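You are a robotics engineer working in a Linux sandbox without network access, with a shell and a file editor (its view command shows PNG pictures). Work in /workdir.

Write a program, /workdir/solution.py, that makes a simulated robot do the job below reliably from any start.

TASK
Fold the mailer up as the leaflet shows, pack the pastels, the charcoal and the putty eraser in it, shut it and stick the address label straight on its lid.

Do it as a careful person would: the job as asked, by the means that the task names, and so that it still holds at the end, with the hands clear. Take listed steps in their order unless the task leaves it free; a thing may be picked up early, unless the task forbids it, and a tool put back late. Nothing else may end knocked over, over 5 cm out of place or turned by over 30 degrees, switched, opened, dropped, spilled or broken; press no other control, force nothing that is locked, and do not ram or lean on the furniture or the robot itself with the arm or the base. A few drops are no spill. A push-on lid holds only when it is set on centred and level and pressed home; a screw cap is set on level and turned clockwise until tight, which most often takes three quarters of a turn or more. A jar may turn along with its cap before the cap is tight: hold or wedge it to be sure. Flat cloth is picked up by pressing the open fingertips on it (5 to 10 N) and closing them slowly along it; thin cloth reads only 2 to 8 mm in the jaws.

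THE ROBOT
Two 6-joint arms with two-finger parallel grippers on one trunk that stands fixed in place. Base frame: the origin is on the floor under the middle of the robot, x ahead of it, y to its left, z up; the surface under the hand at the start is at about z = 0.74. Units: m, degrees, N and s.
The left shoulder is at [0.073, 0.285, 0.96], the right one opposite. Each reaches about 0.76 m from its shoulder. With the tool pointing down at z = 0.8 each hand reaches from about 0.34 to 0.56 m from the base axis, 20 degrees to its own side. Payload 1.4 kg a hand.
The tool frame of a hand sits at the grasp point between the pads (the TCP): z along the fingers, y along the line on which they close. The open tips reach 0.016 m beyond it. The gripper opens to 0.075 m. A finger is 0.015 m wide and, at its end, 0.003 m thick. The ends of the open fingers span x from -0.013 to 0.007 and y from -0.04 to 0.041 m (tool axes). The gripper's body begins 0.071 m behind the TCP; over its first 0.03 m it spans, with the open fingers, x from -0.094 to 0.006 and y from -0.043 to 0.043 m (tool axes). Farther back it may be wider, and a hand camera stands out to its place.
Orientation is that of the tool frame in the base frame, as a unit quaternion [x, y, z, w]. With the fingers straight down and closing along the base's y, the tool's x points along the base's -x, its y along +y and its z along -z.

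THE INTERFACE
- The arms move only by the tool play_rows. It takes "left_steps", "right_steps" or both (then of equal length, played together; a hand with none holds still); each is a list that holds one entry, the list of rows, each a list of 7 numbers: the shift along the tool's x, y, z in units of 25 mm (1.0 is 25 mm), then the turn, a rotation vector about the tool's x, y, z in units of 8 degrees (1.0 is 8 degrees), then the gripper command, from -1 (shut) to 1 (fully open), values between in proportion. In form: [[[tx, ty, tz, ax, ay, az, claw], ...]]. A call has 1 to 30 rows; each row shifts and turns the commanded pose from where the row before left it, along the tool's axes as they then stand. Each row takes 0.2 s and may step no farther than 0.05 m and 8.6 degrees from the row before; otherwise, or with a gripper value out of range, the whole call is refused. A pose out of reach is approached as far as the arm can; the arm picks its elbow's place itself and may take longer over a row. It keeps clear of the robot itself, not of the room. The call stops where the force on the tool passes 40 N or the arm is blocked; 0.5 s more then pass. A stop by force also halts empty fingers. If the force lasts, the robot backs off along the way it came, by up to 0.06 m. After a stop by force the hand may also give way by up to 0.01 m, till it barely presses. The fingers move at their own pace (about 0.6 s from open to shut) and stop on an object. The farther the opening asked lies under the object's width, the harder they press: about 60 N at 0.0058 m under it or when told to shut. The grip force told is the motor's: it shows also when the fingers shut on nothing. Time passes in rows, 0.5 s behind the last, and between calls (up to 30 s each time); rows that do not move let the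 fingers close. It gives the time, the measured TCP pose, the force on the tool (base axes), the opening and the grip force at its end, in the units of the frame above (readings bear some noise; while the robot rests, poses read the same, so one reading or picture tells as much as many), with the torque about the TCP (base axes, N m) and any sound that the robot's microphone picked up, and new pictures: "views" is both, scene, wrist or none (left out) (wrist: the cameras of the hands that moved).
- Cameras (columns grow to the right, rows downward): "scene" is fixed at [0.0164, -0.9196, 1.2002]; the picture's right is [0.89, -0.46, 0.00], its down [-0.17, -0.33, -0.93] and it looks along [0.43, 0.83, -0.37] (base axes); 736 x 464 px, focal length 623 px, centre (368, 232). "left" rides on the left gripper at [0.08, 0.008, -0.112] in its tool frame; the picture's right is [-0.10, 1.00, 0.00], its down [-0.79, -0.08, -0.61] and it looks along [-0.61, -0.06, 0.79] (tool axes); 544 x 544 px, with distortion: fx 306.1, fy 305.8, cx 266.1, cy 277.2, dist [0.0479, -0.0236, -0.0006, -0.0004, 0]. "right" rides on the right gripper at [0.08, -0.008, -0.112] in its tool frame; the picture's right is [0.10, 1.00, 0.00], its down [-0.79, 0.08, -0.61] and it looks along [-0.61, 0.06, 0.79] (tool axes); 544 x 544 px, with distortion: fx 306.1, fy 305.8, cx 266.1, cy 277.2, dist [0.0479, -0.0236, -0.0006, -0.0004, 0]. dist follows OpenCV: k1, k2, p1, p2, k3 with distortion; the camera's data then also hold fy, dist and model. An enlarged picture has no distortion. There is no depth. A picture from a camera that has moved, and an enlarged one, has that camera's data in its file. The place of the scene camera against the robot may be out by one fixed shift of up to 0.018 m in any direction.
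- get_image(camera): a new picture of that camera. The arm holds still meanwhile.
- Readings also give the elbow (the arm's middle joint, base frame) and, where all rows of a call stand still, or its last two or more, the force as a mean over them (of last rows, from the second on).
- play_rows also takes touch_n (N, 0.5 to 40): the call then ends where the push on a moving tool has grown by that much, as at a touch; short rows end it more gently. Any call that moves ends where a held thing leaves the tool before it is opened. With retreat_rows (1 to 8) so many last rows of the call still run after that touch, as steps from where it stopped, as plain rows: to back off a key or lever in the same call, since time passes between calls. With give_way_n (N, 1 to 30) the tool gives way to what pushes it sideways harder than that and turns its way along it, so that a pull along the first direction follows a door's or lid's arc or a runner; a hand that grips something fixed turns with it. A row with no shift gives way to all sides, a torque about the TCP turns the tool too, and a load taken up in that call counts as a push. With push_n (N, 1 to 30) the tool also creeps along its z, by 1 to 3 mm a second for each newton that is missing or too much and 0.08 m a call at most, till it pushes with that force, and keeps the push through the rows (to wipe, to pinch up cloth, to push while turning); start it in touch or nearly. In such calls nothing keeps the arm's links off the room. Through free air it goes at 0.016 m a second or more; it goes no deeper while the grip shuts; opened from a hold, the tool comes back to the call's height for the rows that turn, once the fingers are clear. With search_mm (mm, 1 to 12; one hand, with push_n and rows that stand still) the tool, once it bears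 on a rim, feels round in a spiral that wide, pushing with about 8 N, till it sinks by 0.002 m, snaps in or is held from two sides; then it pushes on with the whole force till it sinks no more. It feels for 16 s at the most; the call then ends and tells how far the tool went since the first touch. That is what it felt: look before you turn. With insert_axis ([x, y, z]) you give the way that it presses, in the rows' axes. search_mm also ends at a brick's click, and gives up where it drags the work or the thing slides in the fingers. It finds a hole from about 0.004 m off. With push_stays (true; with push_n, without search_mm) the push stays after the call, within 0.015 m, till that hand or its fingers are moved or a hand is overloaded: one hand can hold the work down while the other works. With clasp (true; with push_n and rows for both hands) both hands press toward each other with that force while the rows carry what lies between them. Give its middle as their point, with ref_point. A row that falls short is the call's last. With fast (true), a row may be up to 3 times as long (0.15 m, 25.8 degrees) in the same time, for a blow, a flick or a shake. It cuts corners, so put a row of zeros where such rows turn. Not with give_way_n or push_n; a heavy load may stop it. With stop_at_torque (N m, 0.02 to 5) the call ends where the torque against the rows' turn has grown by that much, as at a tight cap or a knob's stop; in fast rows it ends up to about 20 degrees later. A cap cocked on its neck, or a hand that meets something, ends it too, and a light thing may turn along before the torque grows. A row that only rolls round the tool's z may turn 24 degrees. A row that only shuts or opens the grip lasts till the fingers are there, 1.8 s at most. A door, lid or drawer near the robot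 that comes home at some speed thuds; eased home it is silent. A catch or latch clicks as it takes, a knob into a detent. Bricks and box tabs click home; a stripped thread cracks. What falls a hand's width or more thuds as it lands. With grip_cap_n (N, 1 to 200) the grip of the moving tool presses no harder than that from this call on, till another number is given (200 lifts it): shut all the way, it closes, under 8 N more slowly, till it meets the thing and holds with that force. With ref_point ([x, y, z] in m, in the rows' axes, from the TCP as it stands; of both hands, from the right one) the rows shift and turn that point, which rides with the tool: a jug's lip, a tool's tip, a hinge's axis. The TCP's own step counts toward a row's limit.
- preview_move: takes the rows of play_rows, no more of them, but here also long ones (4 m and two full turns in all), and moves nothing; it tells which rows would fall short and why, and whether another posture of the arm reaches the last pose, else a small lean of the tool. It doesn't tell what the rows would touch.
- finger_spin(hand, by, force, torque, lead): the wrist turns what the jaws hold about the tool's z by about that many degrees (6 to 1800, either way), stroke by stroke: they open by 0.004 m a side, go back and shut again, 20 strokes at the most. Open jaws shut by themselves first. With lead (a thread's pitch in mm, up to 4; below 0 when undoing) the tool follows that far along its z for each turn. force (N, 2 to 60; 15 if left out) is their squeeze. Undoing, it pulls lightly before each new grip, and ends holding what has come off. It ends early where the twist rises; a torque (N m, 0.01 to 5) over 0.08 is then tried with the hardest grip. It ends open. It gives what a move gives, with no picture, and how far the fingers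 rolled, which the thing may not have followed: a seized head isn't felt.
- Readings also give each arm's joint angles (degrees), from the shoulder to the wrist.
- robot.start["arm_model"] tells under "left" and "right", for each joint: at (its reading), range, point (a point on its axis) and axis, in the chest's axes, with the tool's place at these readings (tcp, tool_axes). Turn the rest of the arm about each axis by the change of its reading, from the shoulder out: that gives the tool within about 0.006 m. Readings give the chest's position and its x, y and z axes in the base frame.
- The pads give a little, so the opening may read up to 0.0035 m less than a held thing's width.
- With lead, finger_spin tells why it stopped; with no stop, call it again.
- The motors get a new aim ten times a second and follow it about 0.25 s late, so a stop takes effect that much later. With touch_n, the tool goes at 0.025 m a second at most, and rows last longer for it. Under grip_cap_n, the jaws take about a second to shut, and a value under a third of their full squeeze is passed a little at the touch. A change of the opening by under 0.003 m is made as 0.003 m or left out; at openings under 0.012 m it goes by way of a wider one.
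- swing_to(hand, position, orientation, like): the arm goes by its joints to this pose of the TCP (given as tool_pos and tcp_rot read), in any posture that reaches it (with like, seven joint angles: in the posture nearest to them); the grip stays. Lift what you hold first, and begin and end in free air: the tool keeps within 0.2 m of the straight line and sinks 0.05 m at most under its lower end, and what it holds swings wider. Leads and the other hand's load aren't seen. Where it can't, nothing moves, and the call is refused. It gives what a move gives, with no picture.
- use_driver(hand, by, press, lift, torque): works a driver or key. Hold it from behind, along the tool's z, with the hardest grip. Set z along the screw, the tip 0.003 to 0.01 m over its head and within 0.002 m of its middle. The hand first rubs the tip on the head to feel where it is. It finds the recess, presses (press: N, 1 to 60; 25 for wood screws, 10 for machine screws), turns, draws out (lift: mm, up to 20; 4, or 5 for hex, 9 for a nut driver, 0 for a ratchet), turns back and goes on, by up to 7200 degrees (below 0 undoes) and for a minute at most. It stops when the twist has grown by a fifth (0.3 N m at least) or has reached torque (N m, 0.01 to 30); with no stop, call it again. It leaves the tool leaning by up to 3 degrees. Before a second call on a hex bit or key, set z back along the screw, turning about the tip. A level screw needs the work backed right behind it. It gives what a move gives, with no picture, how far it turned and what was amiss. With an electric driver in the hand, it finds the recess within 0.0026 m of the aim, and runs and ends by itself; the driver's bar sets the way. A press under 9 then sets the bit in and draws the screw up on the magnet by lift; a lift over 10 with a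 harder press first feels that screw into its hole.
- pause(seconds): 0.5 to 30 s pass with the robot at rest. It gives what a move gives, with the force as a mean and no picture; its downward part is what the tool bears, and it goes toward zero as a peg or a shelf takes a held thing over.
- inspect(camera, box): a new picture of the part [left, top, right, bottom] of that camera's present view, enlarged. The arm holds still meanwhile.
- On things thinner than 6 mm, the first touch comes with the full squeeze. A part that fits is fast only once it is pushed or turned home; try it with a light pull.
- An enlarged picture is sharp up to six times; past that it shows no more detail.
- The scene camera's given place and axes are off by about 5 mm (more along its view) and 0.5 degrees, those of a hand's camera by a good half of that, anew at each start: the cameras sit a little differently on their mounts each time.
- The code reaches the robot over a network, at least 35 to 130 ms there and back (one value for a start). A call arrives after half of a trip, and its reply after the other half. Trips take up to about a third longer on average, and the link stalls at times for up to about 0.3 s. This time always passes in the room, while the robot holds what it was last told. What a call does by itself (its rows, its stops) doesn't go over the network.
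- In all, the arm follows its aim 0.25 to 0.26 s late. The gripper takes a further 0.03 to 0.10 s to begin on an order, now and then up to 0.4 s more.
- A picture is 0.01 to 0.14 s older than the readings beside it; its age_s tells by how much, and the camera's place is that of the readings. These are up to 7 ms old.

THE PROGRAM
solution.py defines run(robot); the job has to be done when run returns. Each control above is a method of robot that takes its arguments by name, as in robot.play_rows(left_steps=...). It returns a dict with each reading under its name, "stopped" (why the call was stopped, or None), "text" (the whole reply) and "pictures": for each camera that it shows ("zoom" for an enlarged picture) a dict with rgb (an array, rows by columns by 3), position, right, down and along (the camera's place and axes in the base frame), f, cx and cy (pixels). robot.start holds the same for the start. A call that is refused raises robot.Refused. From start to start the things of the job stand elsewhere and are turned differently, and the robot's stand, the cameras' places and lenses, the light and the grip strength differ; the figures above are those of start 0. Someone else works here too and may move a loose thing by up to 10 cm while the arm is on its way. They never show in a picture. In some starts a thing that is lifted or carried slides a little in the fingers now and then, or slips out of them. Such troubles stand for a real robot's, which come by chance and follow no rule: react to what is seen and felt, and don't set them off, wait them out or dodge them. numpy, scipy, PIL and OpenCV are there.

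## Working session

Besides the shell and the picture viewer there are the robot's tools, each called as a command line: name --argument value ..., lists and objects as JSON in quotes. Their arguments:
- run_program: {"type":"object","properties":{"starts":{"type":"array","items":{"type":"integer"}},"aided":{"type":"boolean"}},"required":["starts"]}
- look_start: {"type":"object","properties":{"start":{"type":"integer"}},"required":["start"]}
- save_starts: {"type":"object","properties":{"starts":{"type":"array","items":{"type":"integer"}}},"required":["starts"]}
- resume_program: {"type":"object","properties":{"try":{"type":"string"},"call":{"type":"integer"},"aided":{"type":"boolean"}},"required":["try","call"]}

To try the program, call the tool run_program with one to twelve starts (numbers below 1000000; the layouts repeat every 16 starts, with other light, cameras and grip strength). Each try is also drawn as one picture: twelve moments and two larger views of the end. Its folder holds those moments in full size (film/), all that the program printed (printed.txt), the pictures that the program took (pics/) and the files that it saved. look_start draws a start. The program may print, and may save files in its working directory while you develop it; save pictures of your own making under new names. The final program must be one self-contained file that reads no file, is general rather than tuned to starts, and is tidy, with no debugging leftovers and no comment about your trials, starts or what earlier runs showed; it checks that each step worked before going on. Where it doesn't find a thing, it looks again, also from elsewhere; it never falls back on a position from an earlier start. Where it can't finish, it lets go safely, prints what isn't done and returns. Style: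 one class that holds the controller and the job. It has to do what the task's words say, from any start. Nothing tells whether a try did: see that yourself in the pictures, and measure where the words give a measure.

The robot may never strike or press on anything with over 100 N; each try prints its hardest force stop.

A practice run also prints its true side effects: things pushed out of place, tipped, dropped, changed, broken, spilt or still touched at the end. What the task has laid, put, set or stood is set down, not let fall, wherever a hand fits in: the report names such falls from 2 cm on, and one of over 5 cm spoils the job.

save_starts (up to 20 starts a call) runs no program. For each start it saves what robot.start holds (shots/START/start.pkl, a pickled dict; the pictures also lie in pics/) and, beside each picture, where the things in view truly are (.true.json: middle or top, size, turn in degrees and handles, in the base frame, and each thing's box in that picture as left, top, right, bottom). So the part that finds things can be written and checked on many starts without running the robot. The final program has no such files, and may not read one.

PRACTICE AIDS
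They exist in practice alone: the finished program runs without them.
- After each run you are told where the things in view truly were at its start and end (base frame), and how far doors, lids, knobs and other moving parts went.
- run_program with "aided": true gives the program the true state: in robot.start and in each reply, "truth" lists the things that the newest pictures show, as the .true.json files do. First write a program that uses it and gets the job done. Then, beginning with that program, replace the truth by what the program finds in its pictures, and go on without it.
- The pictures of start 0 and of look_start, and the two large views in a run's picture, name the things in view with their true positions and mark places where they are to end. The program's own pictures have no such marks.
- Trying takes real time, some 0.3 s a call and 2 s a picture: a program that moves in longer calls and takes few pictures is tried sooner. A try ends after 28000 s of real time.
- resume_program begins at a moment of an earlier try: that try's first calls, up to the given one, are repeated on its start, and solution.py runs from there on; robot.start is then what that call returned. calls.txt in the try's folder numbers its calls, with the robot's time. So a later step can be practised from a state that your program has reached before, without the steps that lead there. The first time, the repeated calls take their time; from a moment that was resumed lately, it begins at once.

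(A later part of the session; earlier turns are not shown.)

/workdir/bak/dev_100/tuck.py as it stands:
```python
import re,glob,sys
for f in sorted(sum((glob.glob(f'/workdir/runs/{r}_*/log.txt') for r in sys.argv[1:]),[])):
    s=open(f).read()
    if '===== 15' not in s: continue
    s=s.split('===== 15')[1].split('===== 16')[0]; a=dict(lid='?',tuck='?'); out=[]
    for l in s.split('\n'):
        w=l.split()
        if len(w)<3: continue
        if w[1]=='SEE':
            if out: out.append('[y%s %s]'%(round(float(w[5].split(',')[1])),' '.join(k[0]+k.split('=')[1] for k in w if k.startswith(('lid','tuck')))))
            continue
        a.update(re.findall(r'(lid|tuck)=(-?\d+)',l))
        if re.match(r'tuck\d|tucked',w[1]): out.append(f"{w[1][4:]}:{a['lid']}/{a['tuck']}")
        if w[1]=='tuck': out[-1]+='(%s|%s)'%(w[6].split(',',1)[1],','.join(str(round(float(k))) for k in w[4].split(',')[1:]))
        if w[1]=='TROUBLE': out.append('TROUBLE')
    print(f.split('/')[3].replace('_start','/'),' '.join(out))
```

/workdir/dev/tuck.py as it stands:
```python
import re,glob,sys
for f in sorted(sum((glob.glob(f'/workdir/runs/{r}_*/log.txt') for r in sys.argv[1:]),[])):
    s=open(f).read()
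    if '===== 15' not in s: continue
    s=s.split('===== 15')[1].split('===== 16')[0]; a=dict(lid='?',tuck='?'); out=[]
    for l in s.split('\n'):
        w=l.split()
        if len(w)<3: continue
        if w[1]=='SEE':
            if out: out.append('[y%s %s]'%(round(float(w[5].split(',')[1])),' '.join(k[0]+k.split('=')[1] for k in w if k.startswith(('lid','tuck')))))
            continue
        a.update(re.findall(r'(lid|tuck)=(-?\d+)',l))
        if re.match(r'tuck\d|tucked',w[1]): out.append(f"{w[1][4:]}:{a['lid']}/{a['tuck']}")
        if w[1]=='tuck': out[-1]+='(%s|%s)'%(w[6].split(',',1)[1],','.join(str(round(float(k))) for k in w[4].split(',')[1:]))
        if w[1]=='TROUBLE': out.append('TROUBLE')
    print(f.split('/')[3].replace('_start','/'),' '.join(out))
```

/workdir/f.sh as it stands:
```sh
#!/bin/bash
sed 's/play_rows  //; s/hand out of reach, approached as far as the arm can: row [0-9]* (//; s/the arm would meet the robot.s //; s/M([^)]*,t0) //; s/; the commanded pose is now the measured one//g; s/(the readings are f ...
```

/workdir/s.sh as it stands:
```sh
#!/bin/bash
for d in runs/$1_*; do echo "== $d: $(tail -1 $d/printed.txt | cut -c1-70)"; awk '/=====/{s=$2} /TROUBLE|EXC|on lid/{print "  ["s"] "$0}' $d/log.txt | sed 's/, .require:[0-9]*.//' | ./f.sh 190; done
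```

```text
truly, at the start (base frame, m): mailer middle [0.345, 0.098, 0.741], turned -106.0 degrees; pastels middle [0.501, -0.347, 0.757], turned -96.0 degrees; mailer inside top [0.349, 0.097, 0.743], turned -106.0 degrees; charcoal middle [0.427, -0.336, 0.756], turned -102.0 degrees; putty eraser middle [0.362, -0.336, 0.756], turned -91.0 degrees; label middle [0.398, 0.43, 0.815], turned -90.0 degrees; mailer front wall middle [0.255, 0.124, 0.741], turned to 0.0 degrees (shut 90.0, open 0.0); mailer back wall middle [0.436, 0.071, 0.741], turned to -0.0 degrees (shut 90.0, open 0.0); mailer right outer wall middle [0.308, -0.031, 0.741], turned to -0.0 degrees (shut 90.0, open 0.0); mailer right inner wall middle [0.286, -0.105, 0.741], turned to 0.0 degrees (shut 90.0, open 0.0); mailer right front ear middle [0.222, 0.007, 0.741], turned to -0.0 degrees (shut 90.0, open 0.0); mailer right wall top middle [0.297, -0.068, 0.741], turned to 0.0 degrees (shut 90.0, open 0.0); mailer right back ear middle [0.401, -0.045, 0.741], turned to 0.0 degrees (shut 90.0, open 0.0); mailer left outer wall middle [0.383, 0.226, 0.741], turned to -0.0 degrees (shut 90.0, open 0.0); picking board middle [0.437, -0.337, 0.744], turned -99.0 degrees; mailer left front ear middle [0.29, 0.24, 0.741], turned to -0.0 degrees (shut 90.0, open 0.0)
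truly, at the end (base frame, m): label middle [0.385, 0.029, 0.812], turned -101.0 degrees; label feeder middle [0.424, 0.43, 0.777], turned -90.0 degrees; picking board middle [0.437, -0.337, 0.744], turned -99.0 degrees; mailer left wall top middle [0.403, 0.13, 0.813], turned to 84.2 degrees (shut 90.0, open 0.0); mailer left inner wall middle [0.402, 0.126, 0.778], turned to 95.1 degrees (shut 90.0, open 0.0); mailer right wall top middle [0.364, -0.057, 0.813], turned to 89.3 degrees (shut 90.0, open 0.0); mailer right outer wall middle [0.363, -0.06, 0.777], turned to 89.6 degrees (shut 90.0, open 0.0); mailer lid middle [0.384, 0.036, 0.81], turned to 91.4 degrees (shut 90.0, open 0.0); mailer front wall middle [0.325, 0.049, 0.777], turned to 89.4 degrees (shut 90.0, open 0.0); mailer right lid wing middle [0.367, -0.049, 0.784], turned to 89.2 degrees (shut 90.0, open 0.0); folded orange t-shirt middle [0.422, 0.635, 0.771], turned -89.0 degrees; folded orange t-shirt middle [0.431, 0.628, 0.75], turned -91.0 degrees; mailer back wall middle [0.441, 0.024, 0.777], turned to 90.9 degrees (shut 90.0, open 0.0); mailer leaflet middle [0.695, -0.28, 0.873], turned -92.0 degrees
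truly, parts that move: mailer front wall turns from 90 (shut) to 0 (open) degrees: 0 at the start, 0 to 153.5 on the way, 89.4 at the end; mailer back wall turns from 90 (shut) to 0 (open) degrees: -0 at the start, -0 to 146.4 on the way, 90.9 at the end; mailer right outer wall turns from 90 (shut) to 0 (open) degrees: -0 at the start, -0 to 90.2 on the way, 89.6 at the end; mailer right inner wall turns from 90 (shut) to 0 (open) degrees: 0 at the start, 0 to 107.5 on the way, 90.1 at the end; mailer right front ear turns from 90 (shut) to 0 (open) degrees: -0 at the start, -53.2 to 139.7 on the way, 89.5 at the end; mailer right wall top turns from 90 (shut) to 0 (open) degrees: 0 at the start, -0.7 to 98.9 on the way, 89.3 at the end; mailer right back ear turns from 90 (shut) to 0 (open) degrees: 0 at the start, -24.1 to 145.9 on the way, 89.5 at the end; mailer left outer wall turns from 90 (shut) to 0 (open) degrees: -0 at the start, -1.2 to 90.1 on the way, 89.6 at the end
Trouble: the camera has lost the putty eraser
The mailer is folded, packed, shut and labelled.

start 21: the program ran to its end; ended at 1338 s after 580 calls; force stops 0; side effects: none; picture: runs/100_start21/film.png
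truly, at the start (base frame, m): mailer middle [0.252, 0.032, 0.741], turned -72.0 degrees; pastels middle [0.391, -0.285, 0.757], turned -67.0 degrees; mailer inside top [0.256, 0.033, 0.743], turned -72.0 degrees; charcoal middle [0.32, -0.311, 0.756], turned -73.0 degrees; putty eraser middle [0.263, -0.342, 0.756], turned -62.0 degrees; label middle [0.298, 0.38, 0.815], turned -90.0 degrees; mailer right inner wall middle [0.318, -0.168, 0.741], turned to 0.0 degrees (shut 90.0, open 0.0); picking board middle [0.329, -0.307, 0.744], turned -70.0 degrees; mailer right wall top middle [0.306, -0.132, 0.741], turned to 0.0 degrees (shut 90.0, open 0.0); mailer right outer wall middle [0.294, -0.095, 0.741], turned to -0.0 degrees (shut 90.0, open 0.0); mailer leaflet middle [0.579, -0.335, 0.873], turned -90.0 degrees; mailer right back ear middle [0.378, -0.054, 0.741], turned to 0.0 degrees (shut 90.0, open 0.0); mailer back wall middle [0.342, 0.062, 0.741], turned to -0.0 degrees (shut 90.0, open 0.0); mailer front wall middle [0.162, 0.002, 0.741], turned to -0.0 degrees (shut 90.0, open 0.0); mailer left outer wall middle [0.21, 0.159, 0.741], turned to -0.0 degrees (shut 90.0, open 0.0); mailer right front ear middle [0.202, -0.112, 0.741], turned to -0.0 degrees (shut 90.0, open 0.0)
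truly, at the end (base frame, m): mailer middle [0.387, 0.044, 0.741], turned -103.0 degrees; label middle [0.39, 0.041, 0.812], turned -102.0 degrees; label feeder middle [0.324, 0.38, 0.777], turned -90.0 degrees; picking board middle [0.337, -0.324, 0.744], turned -77.0 degrees; mailer left wall top middle [0.408, 0.137, 0.813], turned to 85.4 degrees (shut 90.0, open 0.0); mailer left front ear middle [0.376, 0.144, 0.776], turned to 89.5 degrees (shut 90.0, open 0.0); mailer left outer wall middle [0.409, 0.14, 0.777], turned to 89.6 degrees (shut 90.0, open 0.0); mailer leaflet middle [0.582, -0.334, 0.873], turned -91.0 degrees; mailer left lid wing middle [0.408, 0.129, 0.784], turned to 89.2 degrees (shut 90.0, open 0.0); mailer left inner wall middle [0.407, 0.133, 0.778], turned to 94.0 degrees (shut 90.0, open 0.0); folded orange t-shirt middle [0.323, 0.587, 0.771], turned -89.0 degrees; folded orange t-shirt middle [0.333, 0.579, 0.75], turned -91.0 degrees; mailer right wall top middle [0.365, -0.049, 0.813], turned to 89.9 degrees (shut 90.0, open 0.0); mailer front wall middle [0.329, 0.058, 0.777], turned to 89.4 degrees (shut 90.0, open 0.0); mailer lid middle [0.387, 0.044, 0.81], turned to 91.5 degrees (shut 90.0, open 0.0); mailer right outer wall middle [0.364, -0.052, 0.777], turned to 89.6 degrees (shut 90.0, open 0.0)
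truly, parts that move: mailer right inner wall turns from 90 (shut) to 0 (open) degrees: 0 at the start, -0.2 to 105.4 on the way, 89.5 at the end; mailer right wall top turns from 90 (shut) to 0 (open) degrees: 0 at the start, 0 to 99.2 on the way, 89.9 at the end; mailer right outer wall turns from 90 (shut) to 0 (open) degrees: -0 at the start, -0 to 90.3 on the way, 89.6 at the end; mailer right back ear turns from 90 (shut) to 0 (open) degrees: 0 at the start, -23.8 to 138.9 on the way, 89.5 at the end; mailer back wall turns from 90 (shut) to 0 (open) degrees: -0 at the start, -0 to 146.2 on the way, 90.8 at the end; mailer front wall turns from 90 (shut) to 0 (open) degrees: -0 at the start, -0 to 154.3 on the way, 89.4 at the end; mailer left outer wall turns from 90 (shut) to 0 (open) degrees: -0 at the start, -0 to 90.2 on the way, 89.6 at the end; mailer right front ear turns from 90 (shut) to 0 (open) degrees: -0 at the start, -56.1 to 142.4 on the way, 89.5 at the end
The mailer is folded, packed, shut and labelled.

start 23: the program ran to its end; ended at 1362 s after 586 calls; force stops 0; side effects: none; picture: runs/100_start23/film.png
truly, at the start (base frame, m): mailer middle [0.454, -0.063, 0.741], turned -57.0 degrees; pastels middle [0.541, -0.469, 0.757], turned -108.0 degrees; mailer inside top [0.458, -0.061, 0.743], turned -57.0 degrees; charcoal middle [0.471, -0.442, 0.756], turned -114.0 degrees; putty eraser middle [0.408, -0.429, 0.756], turned -103.0 degrees; label middle [0.448, 0.33, 0.815], turned -90.0 degrees; label feeder middle [0.474, 0.33, 0.777], turned -90.0 degrees; folded orange t-shirt middle [0.472, 0.535, 0.771], turned -89.0 degrees; folded orange t-shirt middle [0.481, 0.528, 0.75], turned -91.0 degrees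; mailer right front ear middle [0.442, -0.215, 0.741], turned to -0.0 degrees (shut 90.0, open 0.0); mailer front wall middle [0.375, -0.114, 0.741], turned to 0.0 degrees (shut 90.0, open 0.0); mailer left inner wall middle [0.34, 0.115, 0.741], turned to 0.0 degrees (shut 90.0, open 0.0); mailer left wall top middle [0.361, 0.083, 0.741], turned to 0.0 degrees (shut 90.0, open 0.0); mailer right outer wall middle [0.527, -0.175, 0.741], turned to -0.0 degrees (shut 90.0, open 0.0); mailer left front ear middle [0.31, -0.011, 0.741], turned to -0.0 degrees (shut 90.0, open 0.0); picking board middle [0.48, -0.446, 0.744], turned -111.0 degrees
truly, at the end (base frame, m): mailer middle [0.385, 0.051, 0.741], turned -102.0 degrees; label middle [0.385, 0.045, 0.812], turned -102.0 degrees; label feeder middle [0.474, 0.33, 0.777], turned -90.0 degrees; mailer left wall top middle [0.405, 0.144, 0.813], turned to 88.5 degrees (shut 90.0, open 0.0); mailer left front ear middle [0.372, 0.151, 0.776], turned to 89.5 degrees (shut 90.0, open 0.0); mailer left outer wall middle [0.405, 0.147, 0.777], turned to 89.6 degrees (shut 90.0, open 0.0); picking board middle [0.479, -0.445, 0.744], turned -111.0 degrees; folded orange t-shirt middle [0.472, 0.535, 0.771], turned -89.0 degrees; folded orange t-shirt middle [0.481, 0.528, 0.75], turned -91.0 degrees; mailer front wall middle [0.327, 0.063, 0.777], turned to 89.4 degrees (shut 90.0, open 0.0); mailer lid middle [0.385, 0.051, 0.81], turned to 91.5 degrees (shut 90.0, open 0.0); mailer right wall top middle [0.365, -0.042, 0.813], turned to 86.1 degrees (shut 90.0, open 0.0); mailer tuck flap middle [0.33, 0.062, 0.776], turned to 88.1 degrees (shut 90.0, open 0.0); mailer right outer wall middle [0.364, -0.046, 0.777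], turned to 89.6 degrees (shut 90.0, open 0.0); mailer right inner wall middle [0.366, -0.039, 0.778], turned to 93.3 degrees (shut 90.0, open 0.0); mailer right lid wing middle [0.368, -0.035, 0.784], turned to 89.2 degrees (shut 90.0, open 0.0)
truly, parts that move: mailer right front ear turns from 90 (shut) to 0 (open) degrees: -0 at the start, -53.5 to 146.2 on the way, 89.5 at the end; mailer front wall turns from 90 (shut) to 0 (open) degrees: 0 at the start, 0 to 153.6 on the way, 89.4 at the end; mailer left inner wall turns from 90 (shut) to 0 (open) degrees: 0 at the start, 0 to 110.6 on the way, 91 at the end; mailer left wall top turns from 90 (shut) to 0 (open) degrees: 0 at the start, -0.7 to 98.9 on the way, 88.5 at the end; mailer right outer wall turns from 90 (shut) to 0 (open) degrees: -0 at the start, -0.6 to 90.2 on the way, 89.6 at the end; mailer left front ear turns from 90 (shut) to 0 (open) degrees: -0 at the start, -53.5 to 139.4 on the way, 89.5 at the end; mailer right wall top turns from 90 (shut) to 0 (open) degrees: 0 at the start, -0.1 to 99.1 on the way, 86.1 at the end; mailer left outer wall turns from 90 (shut) to 0 (open) degrees: -0 at the start, -0.1 to 90.3 on the way, 89.6 at the end
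The mailer is folded, packed, shut and labelled.

start 0: the program ran to its end; ended at 1312 s after 569 calls; force stops 0; side effects: none; picture: runs/100_start0/film.png
truly, at the start (base frame, m): mailer middle [0.307, -0.049, 0.741], turned -68.0 degrees; pastels middle [0.428, -0.384, 0.757], turned -81.0 degrees; mailer inside top [0.311, -0.048, 0.743], turned -68.0 degrees; charcoal middle [0.354, -0.392, 0.756], turned -87.0 degrees; putty eraser middle [0.291, -0.409, 0.756], turned -76.0 degrees; label middle [0.348, 0.33, 0.815], turned -90.0 degrees; mailer left outer wall middle [0.257, 0.075, 0.741], turned to -0.0 degrees (shut 90.0, open 0.0); mailer right inner wall middle [0.386, -0.245, 0.741], turned to 0.0 degrees (shut 90.0, open 0.0); mailer front wall middle [0.22, -0.084, 0.741], turned to 0.0 degrees (shut 90.0, open 0.0); picking board middle [0.364, -0.391, 0.744], turned -84.0 degrees; mailer left front ear middle [0.175, 0.029, 0.741], turned to -0.0 degrees (shut 90.0, open 0.0); mailer right wall top middle [0.371, -0.21, 0.741], turned to 0.0 degrees (shut 90.0, open 0.0); mailer back wall middle [0.395, -0.014, 0.741], turned to -0.0 degrees (shut 90.0, open 0.0); mailer left wall top middle [0.243, 0.111, 0.741], turned to 0.0 degrees (shut 90.0, open 0.0); mailer right front ear middle [0.266, -0.197, 0.741], turned to -0.0 degrees (shut 90.0, open 0.0); mailer left back ear middle [0.348, 0.098, 0.741], turned to 0.0 degrees (shut 90.0, open 0.0)
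truly, at the end (base frame, m): mailer middle [0.391, 0.045, 0.741], turned -103.0 degrees; label middle [0.389, 0.033, 0.812], turned -103.0 degrees; label feeder middle [0.374, 0.33, 0.777], turned -90.0 degrees; picking board middle [0.363, -0.391, 0.744], turned -84.0 degrees; mailer left wall top middle [0.412, 0.138, 0.813], turned to 88.4 degrees (shut 90.0, open 0.0); mailer left front ear middle [0.38, 0.145, 0.776], turned to 89.5 degrees (shut 90.0, open 0.0); folded orange t-shirt middle [0.372, 0.535, 0.771], turned -89.0 degrees; mailer left outer wall middle [0.412, 0.141, 0.777], turned to 89.6 degrees (shut 90.0, open 0.0); mailer left lid wing middle [0.412, 0.13, 0.784], turned to 89.2 degrees (shut 90.0, open 0.0); mailer left inner wall middle [0.411, 0.134, 0.778], turned to 91.0 degrees (shut 90.0, open 0.0); folded orange t-shirt middle [0.381, 0.528, 0.75], turned -91.0 degrees; mailer right wall top middle [0.37, -0.048, 0.813], turned to 85.6 degrees (shut 90.0, open 0.0); mailer front wall middle [0.333, 0.058, 0.777], turned to 89.4 degrees (shut 90.0, open 0.0); mailer leaflet middle [0.629, -0.385, 0.873], turned -90.0 degrees; mailer lid middle [0.392, 0.045, 0.81], turned to 91.5 degrees (shut 90.0, open 0.0); mailer right outer wall middle [0.37, -0.051, 0.777], turned to 89.6 degrees (shut 90.0, open 0.0)
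truly, parts that move: mailer left outer wall turns from 90 (shut) to 0 (open) degrees: -0 at the start, -0 to 90.3 on the way, 89.6 at the end; mailer right inner wall turns from 90 (shut) to 0 (open) degrees: 0 at the start, 0 to 112.1 on the way, 93.8 at the end; mailer front wall turns from 90 (shut) to 0 (open) degrees: 0 at the start, 0 to 153.4 on the way, 89.4 at the end; mailer left front ear turns from 90 (shut) to 0 (open) degrees: -0 at the start, -53.1 to 142.3 on the way, 89.5 at the end; mailer right wall top turns from 90 (shut) to 0 (open) degrees: 0 at the start, -0.3 to 96.6 on the way, 85.6 at the end; mailer back wall turns from 90 (shut) to 0 (open) degrees: -0 at the start, -0 to 145.1 on the way, 90.8 at the end; mailer left wall top turns from 90 (shut) to 0 (open) degrees: 0 at the start, -0.1 to 99.3 on the way, 88.4 at the end; mailer right front ear turns from 90 (shut) to 0 (open) degrees: -0 at the start, -53.1 to 146.3 on the way, 89.5 at the end
The mailer is folded, packed, shut and labelled.

start 2: the program ran to its end; ended at 1344 s after 591 calls; force stops 0; side effects: none; picture: runs/100_start2/film.png
truly, at the start (base frame, m): mailer middle [0.336, -0.048, 0.741], turned -62.0 degrees; pastels middle [0.386, -0.415, 0.757], turned -84.0 degrees; mailer inside top [0.34, -0.046, 0.743], turned -62.0 degrees; charcoal middle [0.311, -0.418, 0.756], turned -90.0 degrees; putty eraser middle [0.248, -0.431, 0.756], turned -79.0 degrees; label middle [0.348, 0.28, 0.815], turned -90.0 degrees; mailer front wall middle [0.253, -0.093, 0.741], turned to 0.0 degrees (shut 90.0, open 0.0); mailer left front ear middle [0.197, 0.015, 0.741], turned to -0.0 degrees (shut 90.0, open 0.0); mailer left outer wall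 middle [0.273, 0.07, 0.741], turned to -0.0 degrees (shut 90.0, open 0.0); mailer left wall top middle [0.254, 0.104, 0.741], turned to 0.0 degrees (shut 90.0, open 0.0); mailer back wall middle [0.42, -0.003, 0.741], turned to -0.0 degrees (shut 90.0, open 0.0); mailer left back ear middle [0.361, 0.103, 0.741], turned to 0.0 degrees (shut 90.0, open 0.0); mailer left inner wall middle [0.236, 0.138, 0.741], turned to 0.0 degrees (shut 90.0, open 0.0); mailer right front ear middle [0.312, -0.199, 0.741], turned to -0.0 degrees (shut 90.0, open 0.0); mailer right outer wall middle [0.4, -0.166, 0.741], turned to -0.0 degrees (shut 90.0, open 0.0); picking board middle [0.321, -0.418, 0.744], turned -87.0 degrees
truly, at the end (base frame, m): mailer middle [0.379, 0.047, 0.741], turned -101.0 degrees; label middle [0.38, 0.04, 0.812], turned -102.0 degrees; label feeder middle [0.374, 0.28, 0.777], turned -90.0 degrees; picking board middle [0.321, -0.418, 0.744], turned -87.0 degrees; folded orange t-shirt middle [0.372, 0.485, 0.771], turned -89.0 degrees; mailer left wall top middle [0.397, 0.141, 0.813], turned to 85.5 degrees (shut 90.0, open 0.0); folded orange t-shirt middle [0.381, 0.478, 0.75], turned -91.0 degrees; mailer left front ear middle [0.365, 0.147, 0.776], turned to 89.5 degrees (shut 90.0, open 0.0); mailer left outer wall middle [0.397, 0.144, 0.777], turned to 89.6 degrees (shut 90.0, open 0.0); mailer left lid wing middle [0.397, 0.133, 0.784], turned to 89.2 degrees (shut 90.0, open 0.0); mailer left inner wall middle [0.396, 0.137, 0.778], turned to 93.9 degrees (shut 90.0, open 0.0); mailer right wall top middle [0.361, -0.046, 0.813], turned to 87.8 degrees (shut 90.0, open 0.0); mailer lid middle [0.38, 0.047, 0.81], turned to 91.5 degrees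 (shut 90.0, open 0.0); mailer front wall middle [0.321, 0.058, 0.777], turned to 89.4 degrees (shut 90.0, open 0.0); mailer right outer wall middle [0.36, -0.049, 0.777], turned to 89.6 degrees (shut 90.0, open 0.0); mailer leaflet middle [0.629, -0.435, 0.873], turned -90.0 degrees
truly, parts that move: mailer front wall turns from 90 (shut) to 0 (open) degrees: 0 at the start, 0 to 152.2 on the way, 89.4 at the end; mailer left front ear turns from 90 (shut) to 0 (open) degrees: -0 at the start, -48.8 to 138.4 on the way, 89.5 at the end; mailer left outer wall turns from 90 (shut) to 0 (open) degrees: -0 at the start, -0.1 to 90.3 on the way, 89.6 at the end; mailer left wall top turns from 90 (shut) to 0 (open) degrees: 0 at the start, -0.3 to 99.1 on the way, 85.5 at the end; mailer back wall turns from 90 (shut) to 0 (open) degrees: -0 at the start, -0 to 144.5 on the way, 90.8 at the end; mailer left back ear turns from 90 (shut) to 0 (open) degrees: 0 at the start, -19.1 to 136.9 on the way, 89.5 at the end; mailer left inner wall turns from 90 (shut) to 0 (open) degrees: 0 at the start, 0 to 107.9 on the way, 93.9 at the end; mailer right front ear turns from 90 (shut) to 0 (open) degrees: -0 at the start, -48.8 to 152.8 on the way, 89.5 at the end
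The mailer is folded, packed, shut and labelled.

start 4: the program ran to its end; ended at 1344 s after 580 calls; force stops 0; side effects: none; picture: runs/100_start4/film.png
truly, at the start (base frame, m): mailer middle [0.277, 0.12, 0.741], turned -95.0 degrees; pastels middle [0.418, -0.348, 0.757], turned -107.0 degrees; mailer inside top [0.281, 0.12, 0.743], turned -95.0 degrees; charcoal middle [0.347, -0.323, 0.756], turned -113.0 degrees; putty eraser middle [0.283, -0.311, 0.756], turned -102.0 degrees; label middle [0.348, 0.43, 0.815], turned -90.0 degrees; mailer right inner wall middle [0.257, -0.09, 0.741], turned to 0.0 degrees (shut 90.0, open 0.0); mailer right wall top middle [0.261, -0.052, 0.741], turned to 0.0 degrees (shut 90.0, open 0.0); mailer right outer wall middle [0.265, -0.013, 0.741], turned to -0.0 degrees (shut 90.0, open 0.0); mailer right back ear middle [0.359, -0.009, 0.741], turned to 0.0 degrees (shut 90.0, open 0.0); mailer front wall middle [0.183, 0.129, 0.741], turned to -0.0 degrees (shut 90.0, open 0.0); mailer back wall middle [0.371, 0.111, 0.741], turned to -0.0 degrees (shut 90.0, open 0.0); mailer right front ear middle [0.173, 0.008, 0.741], turned to -0.0 degrees (shut 90.0, open 0.0); picking board middle [0.356, -0.326, 0.744], turned -110.0 degrees; mailer right lid wing middle [0.453, -0.01, 0.741], turned to 0.0 degrees (shut 90.0, open 0.0); mailer left outer wall middle [0.29, 0.254, 0.741], turned to -0.0 degrees (shut 90.0, open 0.0)
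truly, at the end (base frame, m): label middle [0.402, 0.039, 0.812], turned -102.0 degrees; label feeder middle [0.374, 0.43, 0.777], turned -90.0 degrees; picking board middle [0.355, -0.325, 0.744], turned -110.0 degrees; mailer left wall top middle [0.422, 0.139, 0.813], turned to 86.9 degrees (shut 90.0, open 0.0); mailer left inner wall middle [0.421, 0.135, 0.778], turned to 92.5 degrees (shut 90.0, open 0.0); mailer right wall top middle [0.381, -0.047, 0.813], turned to 88.7 degrees (shut 90.0, open 0.0); mailer front wall middle [0.343, 0.059, 0.777], turned to 89.4 degrees (shut 90.0, open 0.0); mailer leaflet middle [0.629, -0.285, 0.873], turned -90.0 degrees; mailer lid middle [0.402, 0.046, 0.81], turned to 91.5 degrees (shut 90.0, open 0.0); mailer right outer wall middle [0.38, -0.05, 0.777], turned to 89.6 degrees (shut 90.0, open 0.0); mailer right lid wing middle [0.384, -0.04, 0.784], turned to 89.2 degrees (shut 90.0, open 0.0); folded orange t-shirt middle [0.372, 0.635, 0.771], turned -89.0 degrees; folded orange t-shirt middle [0.381, 0.628, 0.75], turned -91.0 degrees; mailer back wall middle [0.458, 0.034, 0.777], turned to 90.8 degrees (shut 90.0, open 0.0)
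truly, parts that move: mailer right inner wall turns from 90 (shut) to 0 (open) degrees: 0 at the start, 0 to 110.2 on the way, 90.7 at the end; mailer right wall top turns from 90 (shut) to 0 (open) degrees: 0 at the start, -0.4 to 99.2 on the way, 88.7 at the end; mailer right outer wall turns from 90 (shut) to 0 (open) degrees: -0 at the start, -0.1 to 90.3 on the way, 89.6 at the end; mailer right back ear turns from 90 (shut) to 0 (open) degrees: 0 at the start, -21.1 to 145.4 on the way, 89.5 at the end; mailer front wall turns from 90 (shut) to 0 (open) degrees: -0 at the start, -0 to 152.8 on the way, 89.4 at the end; mailer back wall turns from 90 (shut) to 0 (open) degrees: -0 at the start, -0 to 145.2 on the way, 90.8 at the end; mailer right front ear turns from 90 (shut) to 0 (open) degrees: -0 at the start, -50.7 to 138.5 on the way, 89.5 at the end; mailer right lid wing turns from 90 (shut) to 0 (open) degrees: 0 at the start, -2.2 to 147.1 on the way, 89.2 at the end
The mailer is folded, packed, shut and labelled.

start 8: the program ran to its end; ended at 1304 s after 571 calls; force stops 0; side effects: none; picture: runs/100_start8/film.png
truly, at the start (base frame, m): mailer middle [0.415, 0.09, 0.741], turned -90.0 degrees; pastels middle [0.46, -0.344, 0.757], turned -123.0 degrees; mailer inside top [0.419, 0.09, 0.743], turned -90.0 degrees; charcoal middle [0.399, -0.3, 0.756], turned -129.0 degrees; putty eraser middle [0.341, -0.271, 0.756], turned -118.0 degrees; label middle [0.398, 0.43, 0.815], turned -90.0 degrees; mailer front wall middle [0.321, 0.09, 0.741], turned to 0.0 degrees (shut 90.0, open 0.0); mailer right inner wall middle [0.416, -0.121, 0.741], turned to 0.0 degrees (shut 90.0, open 0.0); mailer right wall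 top middle [0.416, -0.083, 0.741], turned to 0.0 degrees (shut 90.0, open 0.0); mailer right front ear middle [0.323, -0.031, 0.741], turned to -0.0 degrees (shut 90.0, open 0.0); mailer left front ear middle [0.322, 0.212, 0.741], turned to -0.0 degrees (shut 90.0, open 0.0); picking board middle [0.407, -0.306, 0.744], turned -126.0 degrees; mailer right outer wall middle [0.416, -0.044, 0.741], turned to -0.0 degrees (shut 90.0, open 0.0); mailer left outer wall middle [0.415, 0.224, 0.741], turned to -0.0 degrees (shut 90.0, open 0.0); mailer back wall middle [0.51, 0.09, 0.741], turned to -0.0 degrees (shut 90.0, open 0.0); mailer left wall top middle [0.415, 0.263, 0.741], turned to 0.0 degrees (shut 90.0, open 0.0)
truly, at the end (base frame, m): label middle [0.377, 0.041, 0.812], turned -102.0 degrees; label feeder middle [0.424, 0.43, 0.777], turned -90.0 degrees; picking board middle [0.407, -0.306, 0.744], turned -126.0 degrees; mailer left wall top middle [0.398, 0.14, 0.813], turned to 87.4 degrees (shut 90.0, open 0.0); mailer left inner wall middle [0.397, 0.136, 0.778], turned to 92.0 degrees (shut 90.0, open 0.0); mailer right wall top middle [0.358, -0.047, 0.813], turned to 88.5 degrees (shut 90.0, open 0.0); mailer lid middle [0.378, 0.046, 0.81], turned to 91.5 degrees (shut 90.0, open 0.0); mailer front wall middle [0.32, 0.059, 0.777], turned to 89.4 degrees (shut 90.0, open 0.0); mailer right outer wall middle [0.357, -0.05, 0.777], turned to 89.6 degrees (shut 90.0, open 0.0); mailer right lid wing middle [0.361, -0.039, 0.784], turned to 89.2 degrees (shut 90.0, open 0.0); folded orange t-shirt middle [0.422, 0.635, 0.771], turned -89.0 degrees; folded orange t-shirt middle [0.431, 0.628, 0.75], turned -91.0 degrees; mailer back wall middle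 [0.435, 0.034, 0.777], turned to 90.8 degrees (shut 90.0, open 0.0); mailer leaflet middle [0.679, -0.285, 0.873], turned -90.0 degrees
truly, parts that move: mailer front wall turns from 90 (shut) to 0 (open) degrees: 0 at the start, 0 to 150.9 on the way, 89.4 at the end; mailer right inner wall turns from 90 (shut) to 0 (open) degrees: 0 at the start, 0 to 108.5 on the way, 90.9 at the end; mailer right wall top turns from 90 (shut) to 0 (open) degrees: 0 at the start, -0.2 to 99 on the way, 88.5 at the end; mailer right front ear turns from 90 (shut) to 0 (open) degrees: -0 at the start, -43.8 to 140.5 on the way, 89.5 at the end; mailer left front ear turns from 90 (shut) to 0 (open) degrees: -0 at the start, -43.8 to 149.7 on the way, 89.5 at the end; mailer right outer wall turns from 90 (shut) to 0 (open) degrees: -0 at the start, -0 to 90.2 on the way, 89.6 at the end; mailer left outer wall turns from 90 (shut) to 0 (open) degrees: -0 at the start, -0.5 to 90.3 on the way, 89.6 at the end; mailer back wall turns from 90 (shut) to 0 (open) degrees: -0 at the start, -0 to 145.9 on the way, 90.8 at the end
Trouble: the camera has lost the putty eraser
The mailer is folded, packed, shut and labelled.

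start 9: the program ran to its end; ended at 1007 s after 447 calls; force stops 4, the hardest at 62 N; side effects: none; picture: runs/100_start9/film.png
truly, at the start (base frame, m): mailer middle [0.294, 0.007, 0.741], turned -96.0 degrees; pastels middle [0.463, -0.331, 0.757], turned -86.0 degrees; mailer inside top [0.298, 0.006, 0.743], turned -96.0 degrees; charcoal middle [0.388, -0.332, 0.756], turned -92.0 degrees; putty eraser middle [0.325, -0.344, 0.756], turned -81.0 degrees; label middle [0.348, 0.38, 0.815], turned -90.0 degrees; picking board middle [0.398, -0.332, 0.744], turned -89.0 degrees; mailer front wall middle [0.2, 0.016, 0.741], turned to -0.0 degrees (shut 90.0, open 0.0); mailer left outer wall middle [0.307, 0.14, 0.741], turned to -0.0 degrees (shut 90.0, open 0.0); mailer left front ear middle [0.213, 0.137, 0.741], turned to -0.0 degrees (shut 90.0, open 0.0); mailer left wall top middle [0.311, 0.179, 0.741], turned to 0.0 degrees (shut 90.0, open 0.0); mailer right inner wall middle [0.272, -0.203, 0.741], turned to 0.0 degrees (shut 90.0, open 0.0); mailer back wall middle [0.388, -0.003, 0.741], turned to -0.0 degrees (shut 90.0, open 0.0); mailer left back ear middle [0.398, 0.118, 0.741], turned to 0.0 degrees (shut 90.0, open 0.0); mailer right wall top middle [0.276, -0.165, 0.741], turned to 0.0 degrees (shut 90.0, open 0.0); mailer left inner wall middle [0.315, 0.217, 0.741], turned to 0.0 degrees (shut 90.0, open 0.0)
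truly, at the end (base frame, m): mailer middle [0.403, 0.0, 0.741], turned -90.0 degrees; pastels middle [0.374, -0.306, 0.757], turned -86.0 degrees; mailer inside top [0.407, 0.0, 0.743], turned -90.0 degrees; charcoal middle [0.442, -0.001, 0.751], turned -89.0 degrees; putty eraser middle [0.323, -0.345, 0.756], turned -81.0 degrees; label middle [0.348, 0.38, 0.815], turned -90.0 degrees; mailer right wall top middle [0.403, -0.095, 0.813], turned to 89.0 degrees (shut 90.0, open 0.0); mailer right lid wing middle [0.487, -0.113, 0.865], turned to 1.3 degrees (shut 90.0, open 0.0); mailer right front ear middle [0.371, -0.096, 0.776], turned to 89.5 degrees (shut 90.0, open 0.0); mailer right outer wall middle [0.403, -0.099, 0.777], turned to 89.6 degrees (shut 90.0, open 0.0); mailer right inner wall middle [0.403, -0.092, 0.778], turned to 90.4 degrees (shut 90.0, open 0.0); mailer right back ear middle [0.436, -0.095, 0.776], turned to 89.5 degrees (shut 90.0, open 0.0); label feeder middle [0.374, 0.38, 0.777], turned -90.0 degrees; mailer lid middle [0.486, 0.0, 0.865], turned to -24.1 degrees (shut 90.0, open 0.0); mailer tuck flap middle [0.524, 0.001, 0.945], turned to -1.1 degrees (shut 90.0, open 0.0); mailer front wall middle [0.343, -0.001, 0.777], turned to 89.8 degrees (shut 90.0, open 0.0)
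truly, parts that move: mailer front wall turns from 90 (shut) to 0 (open) degrees: -0 at the start, -0 to 154.4 on the way, 89.8 at the end; mailer left outer wall turns from 90 (shut) to 0 (open) degrees: -0 at the start, -0.2 to 90.3 on the way, 89.6 at the end; mailer left front ear turns from 90 (shut) to 0 (open) degrees: -0 at the start, -56.4 to 145.8 on the way, 89.5 at the end; mailer left wall top turns from 90 (shut) to 0 (open) degrees: 0 at the start, 0 to 94.3 on the way, 86 at the end; mailer right inner wall turns from 90 (shut) to 0 (open) degrees: 0 at the start, 0 to 106.9 on the way, 90.4 at the end; mailer back wall turns from 90 (shut) to 0 (open) degrees: -0 at the start, -0 to 148 on the way, 89.4 at the end; mailer left back ear turns from 90 (shut) to 0 (open) degrees: 0 at the start, -13.5 to 146.8 on the way, 89.5 at the end; mailer right wall top turns from 90 (shut) to 0 (open) degrees: 0 at the start, -0.4 to 99.3 on the way, 89 at the end
Trouble: stopped in row 14 (left hand): the force on the tool passed its limit at 62 N (the readings are from after the stop); the commanded pose is now the measured one
Trouble: the camera has lost the pastels
Trouble: stopped in row 4 (right hand): the force on the tool passed its limit at 40 N (the readings are from after the stop); the commanded pose is now the measured one
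Trouble: stopped in row 4 (right hand): the force on the tool passed its limit at 42 N (the readings are from after the stop); the commanded pose is now the measured one
Trouble: stopped in row 4 (right hand): the force on the tool passed its limit at 46 N (the readings are from after the stop); the commanded pose is now the measured one
Not done: pack the pastels; pack the putty eraser; fold the tuck flap; fold the right wing; fold the left wing; shut the lid; lay the label on the lid; press the label on

start 14: the program ran to its end; ended at 1350 s after 569 calls; force stops 0; side effects: none; picture: runs/100_start14/film.png
truly, at the start (base frame, m): mailer middle [0.439, 0.079, 0.741], turned -71.0 degrees; pastels middle [0.515, -0.298, 0.757], turned -102.0 degrees; mailer inside top [0.443, 0.08, 0.743], turned -71.0 degrees; charcoal middle [0.442, -0.278, 0.756], turned -108.0 degrees; putty eraser middle [0.378, -0.271, 0.756], turned -97.0 degrees; label middle [0.448, 0.43, 0.815], turned -90.0 degrees; picking board middle [0.452, -0.281, 0.744], turned -105.0 degrees; mailer left front ear middle [0.311, 0.162, 0.741], turned to -0.0 degrees (shut 90.0, open 0.0); mailer right front ear middle [0.391, -0.067, 0.741], turned to -0.0 degrees (shut 90.0, open 0.0); mailer front wall middle [0.35, 0.047, 0.741], turned to 0.0 degrees (shut 90.0, open 0.0); mailer left outer wall middle [0.395, 0.205, 0.741], turned to -0.0 degrees (shut 90.0, open 0.0); mailer right inner wall middle [0.509, -0.12, 0.741], turned to 0.0 degrees (shut 90.0, open 0.0); mailer left wall top middle [0.382, 0.242, 0.741], turned to 0.0 degrees (shut 90.0, open 0.0); mailer right wall top middle [0.496, -0.084, 0.741], turned to 0.0 degrees (shut 90.0, open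 0.0); mailer left inner wall middle [0.369, 0.278, 0.741], turned to 0.0 degrees (shut 90.0, open 0.0); mailer right outer wall middle [0.483, -0.048, 0.741], turned to -0.0 degrees (shut 90.0, open 0.0)
truly, at the end (base frame, m): label middle [0.39, 0.032, 0.812], turned -101.0 degrees; label feeder middle [0.474, 0.43, 0.777], turned -90.0 degrees; picking board middle [0.453, -0.281, 0.744], turned -105.0 degrees; mailer left wall top middle [0.409, 0.132, 0.813], turned to 86.0 degrees (shut 90.0, open 0.0); mailer left inner wall middle [0.408, 0.128, 0.778], turned to 93.4 degrees (shut 90.0, open 0.0); mailer right wall top middle [0.368, -0.054, 0.813], turned to 89.6 degrees (shut 90.0, open 0.0); mailer right outer wall middle [0.367, -0.057, 0.777], turned to 89.6 degrees (shut 90.0, open 0.0); mailer front wall middle [0.33, 0.052, 0.777], turned to 89.4 degrees (shut 90.0, open 0.0); mailer lid middle [0.389, 0.039, 0.81], turned to 91.5 degrees (shut 90.0, open 0.0); mailer right lid wing middle [0.371, -0.047, 0.784], turned to 89.2 degrees (shut 90.0, open 0.0); mailer back wall middle [0.445, 0.026, 0.777], turned to 90.8 degrees (shut 90.0, open 0.0); folded orange t-shirt middle [0.472, 0.635, 0.771], turned -89.0 degrees; folded orange t-shirt middle [0.481, 0.628, 0.75], turned -91.0 degrees; mailer leaflet middle [0.729, -0.285, 0.873], turned -90.0 degrees
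truly, parts that move: mailer left front ear turns from 90 (shut) to 0 (open) degrees: -0 at the start, -54.3 to 149.8 on the way, 89.5 at the end; mailer right front ear turns from 90 (shut) to 0 (open) degrees: -0 at the start, -54.3 to 137.1 on the way, 89.5 at the end; mailer front wall turns from 90 (shut) to 0 (open) degrees: 0 at the start, 0 to 153.8 on the way, 89.4 at the end; mailer left outer wall turns from 90 (shut) to 0 (open) degrees: -0 at the start, -1 to 90 on the way, 89.6 at the end; mailer right inner wall turns from 90 (shut) to 0 (open) degrees: 0 at the start, 0 to 108.5 on the way, 89.8 at the end; mailer left wall top turns from 90 (shut) to 0 (open) degrees: 0 at the start, -0.1 to 94.6 on the way, 86 at the end; mailer right wall top turns from 90 (shut) to 0 (open) degrees: 0 at the start, -0.7 to 99.2 on the way, 89.6 at the end; mailer left inner wall turns from 90 (shut) to 0 (open) degrees: 0 at the start, 0 to 109.3 on the way, 93.4 at the end
The mailer is folded, packed, shut and labelled.
```

```bash
cd /workdir && ./s.sh 100; python3 dev/tuck.py 100 | cut -c1-200; grep -n "TROUBLE" runs/100_start9/log.txt | cut -c1-60
```

```text
== runs/100_start0: The mailer is folded, packed, shut and labelled.
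  [17] 568 on lid [15.    -0.017] 0.9999999999999994
== runs/100_start10: The mailer is folded, packed, shut and labelled.
  [17] 606 on lid [5.948 4.999] 3.000000000000001
== runs/100_start12: The mailer is folded, packed, shut and labelled.
  [17] 626 on lid [2. 6.] 2.4999999999999982
== runs/100_start14: The mailer is folded, packed, shut and labelled.
  [17] 568 on lid [10.999  4.052] 3.0
== runs/100_start15: The mailer is folded, packed, shut and labelled.
  [17] 616 on lid [2.044 7.001] 2.5000000000000013
== runs/100_start19: The mailer is folded, packed, shut and labelled.
  [11] 416 TROUBLE the camera has lost the putty eraser ['pack:1771', 'put_in:1743', 'pick:1728']
  [17] 629 on lid [12.  4.] 2.000000000000001
== runs/100_start2: The mailer is folded, packed, shut and labelled.
  [17] 590 on lid [9.983 3.   ] 0.999999999999996
== runs/100_start21: The mailer is folded, packed, shut and labelled.
  [17] 579 on lid [4. 6.] 3.0000000000000036
== runs/100_start23: The mailer is folded, packed, shut and labelled.
  [17] 585 on lid [5.    2.026] 1.5000000000000022
== runs/100_start4: The mailer is folded, packed, shut and labelled.
  [17] 579 on lid [6.999 4.035] 2.0000000000000013
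== runs/100_start8: The mailer is folded, packed, shut and labelled.
  [11] 355 TROUBLE the camera has lost the putty eraser ['pack:1771', 'put_in:1743', 'pick:1728']
  [17] 569 on lid [ 8. -0.] 1.499999999999998
== runs/100_start9: Not done: pack the pastels; pack the putty eraser; fold the tuck flap;
  [2] 90 TROUBLE stopped in row 14 (left hand): the force on the tool passed its limit at 62 N  ['front_wall:1301', 'pry:1103', 'turning:2033', 'turning:1153', 'move:819', 'after_halt:832']
  [10] 386 TROUBLE the camera has lost the pastels ['pack:1771', 'put_in:1743', 'pick:1728']
  [10] 403 TROUBLE stopped in row 4 (right hand): the force on the tool passed its limit at 40 N  ['pack:1771', 'put_in:1743', 'pick:1732', 'feel_down:1718', 'move:819', 'after_halt:832']
  [10] 421 TROUBLE stopped in row 4 (right hand): the force on the tool passed its limit at 42 N  ['pack:1771', 'put_in:1743', 'pick:1732', 'feel_down:1718', 'move:819', 'after_halt:832']
  [10] 439 TROUBLE stopped in row 4 (right hand): the force on the tool passed its limit at 46 N  ['pack:1771', 'put_in:1743', 'pick:1732', 'feel_down:1718', 'move:819', 'after_halt:832']
100/0 42:39/86(-1,-3|-54,141) [y-7 l42(39) t80(86)] 43:44/115(6,3|-41,124) 66:66/116(7,8|-51,84) [y-10 l68(66) t107(116)] 68:76/101(2,5|-52,82) ed:86/94 [y5 l87(92)]
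100/10 42:39/83(-0,-2|-55,141) [y-7 l43(39)] 43:44/111(7,3|-42,123) 66:69/114(7,9|-52,83) [y-9 l71(69) t107(114)] 68:76/101(2,6|-53,81) ed:89/91 [y3 l87(91)]
100/12 42:42/81(-0,-1|-55,140) [y-7 l46(42)] 43:47/113(6,5|-41,121) 66:70/113(7,10|-51,82) [y-8 l72 t107(114)] 68:78/100(2,6|-52,80) ed:90/90 [y3 l87(92)]
100/14 42:40/84(1,1|-56,138) [y-7 l44(40)] 43:44/116(5,6|-40,121) 66:65/116(6,9|-51,83) [y-10 l68(65) t107(116)] 68:74/102(4,7|-54,79) ed:84/95 [y0 l87(92)]
100/15 42:41/80(-0,-1|-56,142) [y-7 l45(41) t76(80)] 43:47/111(8,5|-41,122) 66:72/111(9,11|-51,82) [y-7 l74(72) t107(111)] 68:79/99(4,8|-53,79) ed:91/88 [y2 l87(92)]
100/19 42:39/83(1,-1|-56,140) [y-9 l43(39)] 43:40/115(8,2|-42,126) 66:61/121(7,8|-51,85) [y-14 l64(61) t107(121)] 66:77/100(6,10|-50,83) [y-1 l79 t107(100)] 68:84/95(4,4|-54,83) ed:91/88 [y2 l87(92)]
100/2 42:44/89(2,1|-51,132) [y-3 l48(44)] 43:47/112(5,5|-42,122) 66:72/109(6,9|-54,80) [y-8 l74(72)] 68:81/98(1,5|-55,79) ed:91/88 [y4 l86(92)]
100/21 42:38/85(-0,-3|-55,142) [y-8 l42(38)] 43:40/113(6,-1|-40,127) 66:64/118(6,6|-50,86) [y-11 l66(64) t107(118)] 68:76/101(2,3|-52,84) ed:84/95 [y2 l86(91)]
100/23 42:38/86(-0,-2|-55,141) [y-8 l42(38)] 43:43/114(6,3|-41,124) 66:63/118(5,5|-49,87) [y-11 l65(63) t107(118)] 68:75/102(2,4|-52,83) ed:84/96 [y3 l87(92)]
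100/4 42:37/79(2,-1|-60,145) [y-8 l40(37)] 43:41/113(9,5|-42,121) 66:68/117(9,10|-50,84) [y-9 l69 t107(117)] 68:74/102(5,8|-52,81) ed:85/95 [y-1 l86(92)]
100/8 42:38/87(-1,-0|-53,139) [y-7 l42(38)] 43:42/112(6,3|-41,123) 66:62/116(5,8|-49,84) [y-9 l64 t107(116)] 68:71/103(2,7|-53,79) ed:79/99 [y2 l87(92)]
29:90 TROUBLE stopped in row 14 (left hand): the force on th
149:386 TROUBLE the camera has lost the pastels ['pack:1771'
154:403 TROUBLE stopped in row 4 (right hand): the force on 
159:421 TROUBLE stopped in row 4 (right hand): the force on 
164:439 TROUBLE stopped in row 4 (right hand): the force on 
```

```bash
cd /workdir && awk '/===== 10/{p=1} p' runs/100_start9/log.txt | cut -c1-220 | head -60; grep -B12 -A12 "62 N" runs/100_start9/log.txt | cut -c1-200 | head -40
```

```text
===== 10 pack the pastels call 380 t 887.5 08:22:53
382 SIGHT pastels 0.93 448,-334,-87 true 464,-331,757,-86,0
386 SIGHT pastels 0.07 463,-346,-98 true 374,-306,757,-86,0
386 TROUBLE the camera has lost the pastels ['pack:1771', 'put_in:1743', 'pick:1728', 'require:701']
392 SEE r 0.78/334 mv 0.3,-0.0,0.3 err -1,-11,0 lid=-24
394 SIGHT pastels 0.90 358,-308,-86 true 374,-306,757,-86,0
398 SIGHT pastels 0.88 360,-306,-87 true 374,-306,757,-86,0
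   # 403 play_rows stopped in row 4 (right hand): the force on the tool passed its limit at 40 N (the readings are from after the stop); the commanded pose is now the measured one stopped in row 4 (right hand): the force
403 TROUBLE stopped in row 4 (right hand): the force on the tool passed its limit at 40 N (the readings are from after the stop); the commanded pose is now the measured one ['pack:1771', 'put_in:1743', 'pick:1732', 'feel
411 SEE r 0.79/328 mv 0.3,-0.4,-0.0 err -0,-11,0 lid=-24
413 SIGHT pastels 0.90 358,-309,-86 true 374,-306,757,-86,0
417 SIGHT pastels 0.87 359,-306,-86 true 374,-306,757,-86,0
   # 421 play_rows stopped in row 4 (right hand): the force on the tool passed its limit at 42 N (the readings are from after the stop); the commanded pose is now the measured one stopped in row 4 (right hand): the force
421 TROUBLE stopped in row 4 (right hand): the force on the tool passed its limit at 42 N (the readings are from after the stop); the commanded pose is now the measured one ['pack:1771', 'put_in:1743', 'pick:1732', 'feel
429 SEE r 0.78/330 mv -0.0,0.0,0.0 err -0,-11,0 lid=-24
431 SIGHT pastels 0.91 358,-309,-86 true 374,-306,757,-86,0
435 SIGHT pastels 0.88 359,-307,-86 true 374,-306,757,-86,0
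   # 439 play_rows stopped in row 4 (right hand): the force on the tool passed its limit at 46 N (the readings are from after the stop); the commanded pose is now the measured one stopped in row 4 (right hand): the force
439 TROUBLE stopped in row 4 (right hand): the force on the tool passed its limit at 46 N (the readings are from after the stop); the commanded pose is now the measured one ['pack:1771', 'put_in:1743', 'pick:1732', 'feel
447 SEE r 0.79/327 mv 0.2,0.4,-0.1 err -0,-11,-0 lid=-24
42 SEE r 0.92/407 mv 4.4,-9.4,-0.6 err 0,-12,-1 
44 SEE r 0.87/228 mv 0.9,1.7,-0.0 err 1,-11,-1 
54 SEE r 0.92/415 mv -0.8,-2.6,0.1 err -0,-13,-1 
56 SEE r 0.87/229 mv 1.3,1.7,-0.0 err 1,-11,-1 
67 SEE r 0.92/415 mv -0.1,-8.1,-0.5 err 1,-12,-1 
69 SEE r 0.83/272 mv 0.2,1.1,-0.0 err 1,-11,-1 
79 SEE r 0.92/418 mv -0.7,-3.0,0.2 err 0,-12,-1 
===== 2 fold up the front wall call 79 t 143.4 08:00:51
83 SEE l 0.92/181 mv 2.9,0.7,-0.2 err 3,-11,-1 
86 down l p -45.9,-138.2,-6.0 d -19,-33,-5 F -3,4,27 g74 M(0.379,0.031,0.742,-89.0,t0) 
88 pinned l p -46.0,-66.1,-5.2 d -22,-34,-15 F -3,1,30 g70 M(0.379,0.032,0.742,-89.0,t0) 
89 lifted l p -46.6,-64.8,-3.8 d -19,-25,-11 F -0,-1,25 g70 front=7
   # 90 play_rows stopped in row 14 (left hand): the force on the tool passed its limit at 62 N (the readings are from after the stop); the commanded pose is now the measured one stopped in row 14 (le
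90 TROUBLE stopped in row 14 (left hand): the force on the tool passed its limit at 62 N (the readings are from after the stop); the commanded pose is now the measured one ['front_wall:1301', 'pry:110
98 SEE r 0.92/417 mv -2.6,2.4,-0.9 err 2,-12,-1 front=13
101 hold r p 49.6,16.3,-2.5 d 30,-22,-24 F 4,-3,26 g0 M(0.382,0.032,0.741,-90.0,t0) front=13
103 SEE l 0.93/129 mv 0.6,-0.6,0.1 err 2,-13,-1 front=13
107 folded l p -28.4,-1.2,32.1 d -14,-13,-13 F 1,-1,8 g0 fearL=-56 fearR=-56 front=154
108 let go l p -27.8,-58.3,98.7 d -4,-3,-2 F 2,3,0 g0 fearL=-31 fearR=-31 front=92
113 SEE r 0.91/478 mv -1.0,1.3,-0.1 err 1,-11,-1 front=92
===== 3 fold in one front ear call 113 t 229.6 08:02:29
117 pinched l p -45.6,-56.7,49.9 d 1,-1,-2 F 0,0,2 g2 M(0.382,0.032,0.742,-90.0,t0) 
121 clamped l p -44.7,-68.8,46.6 d -19,-9,-12 F -3,-0,24 g2 M(0.41,0.031,0.742,-88.0,t0) front=90
123 SEE r 0.88/393 mv -0.0,-7.5,1.5 err 1,-12,-1 fearR=-31
125 behind r p 116.0,-104.3,27.5 d -1,1,-0 F 0,-1,2 g0 
126 miss -4 r p 66.5,-34.1,27.4 d -3,-3,2 F -0,4,-1 g0 fearR=143
```

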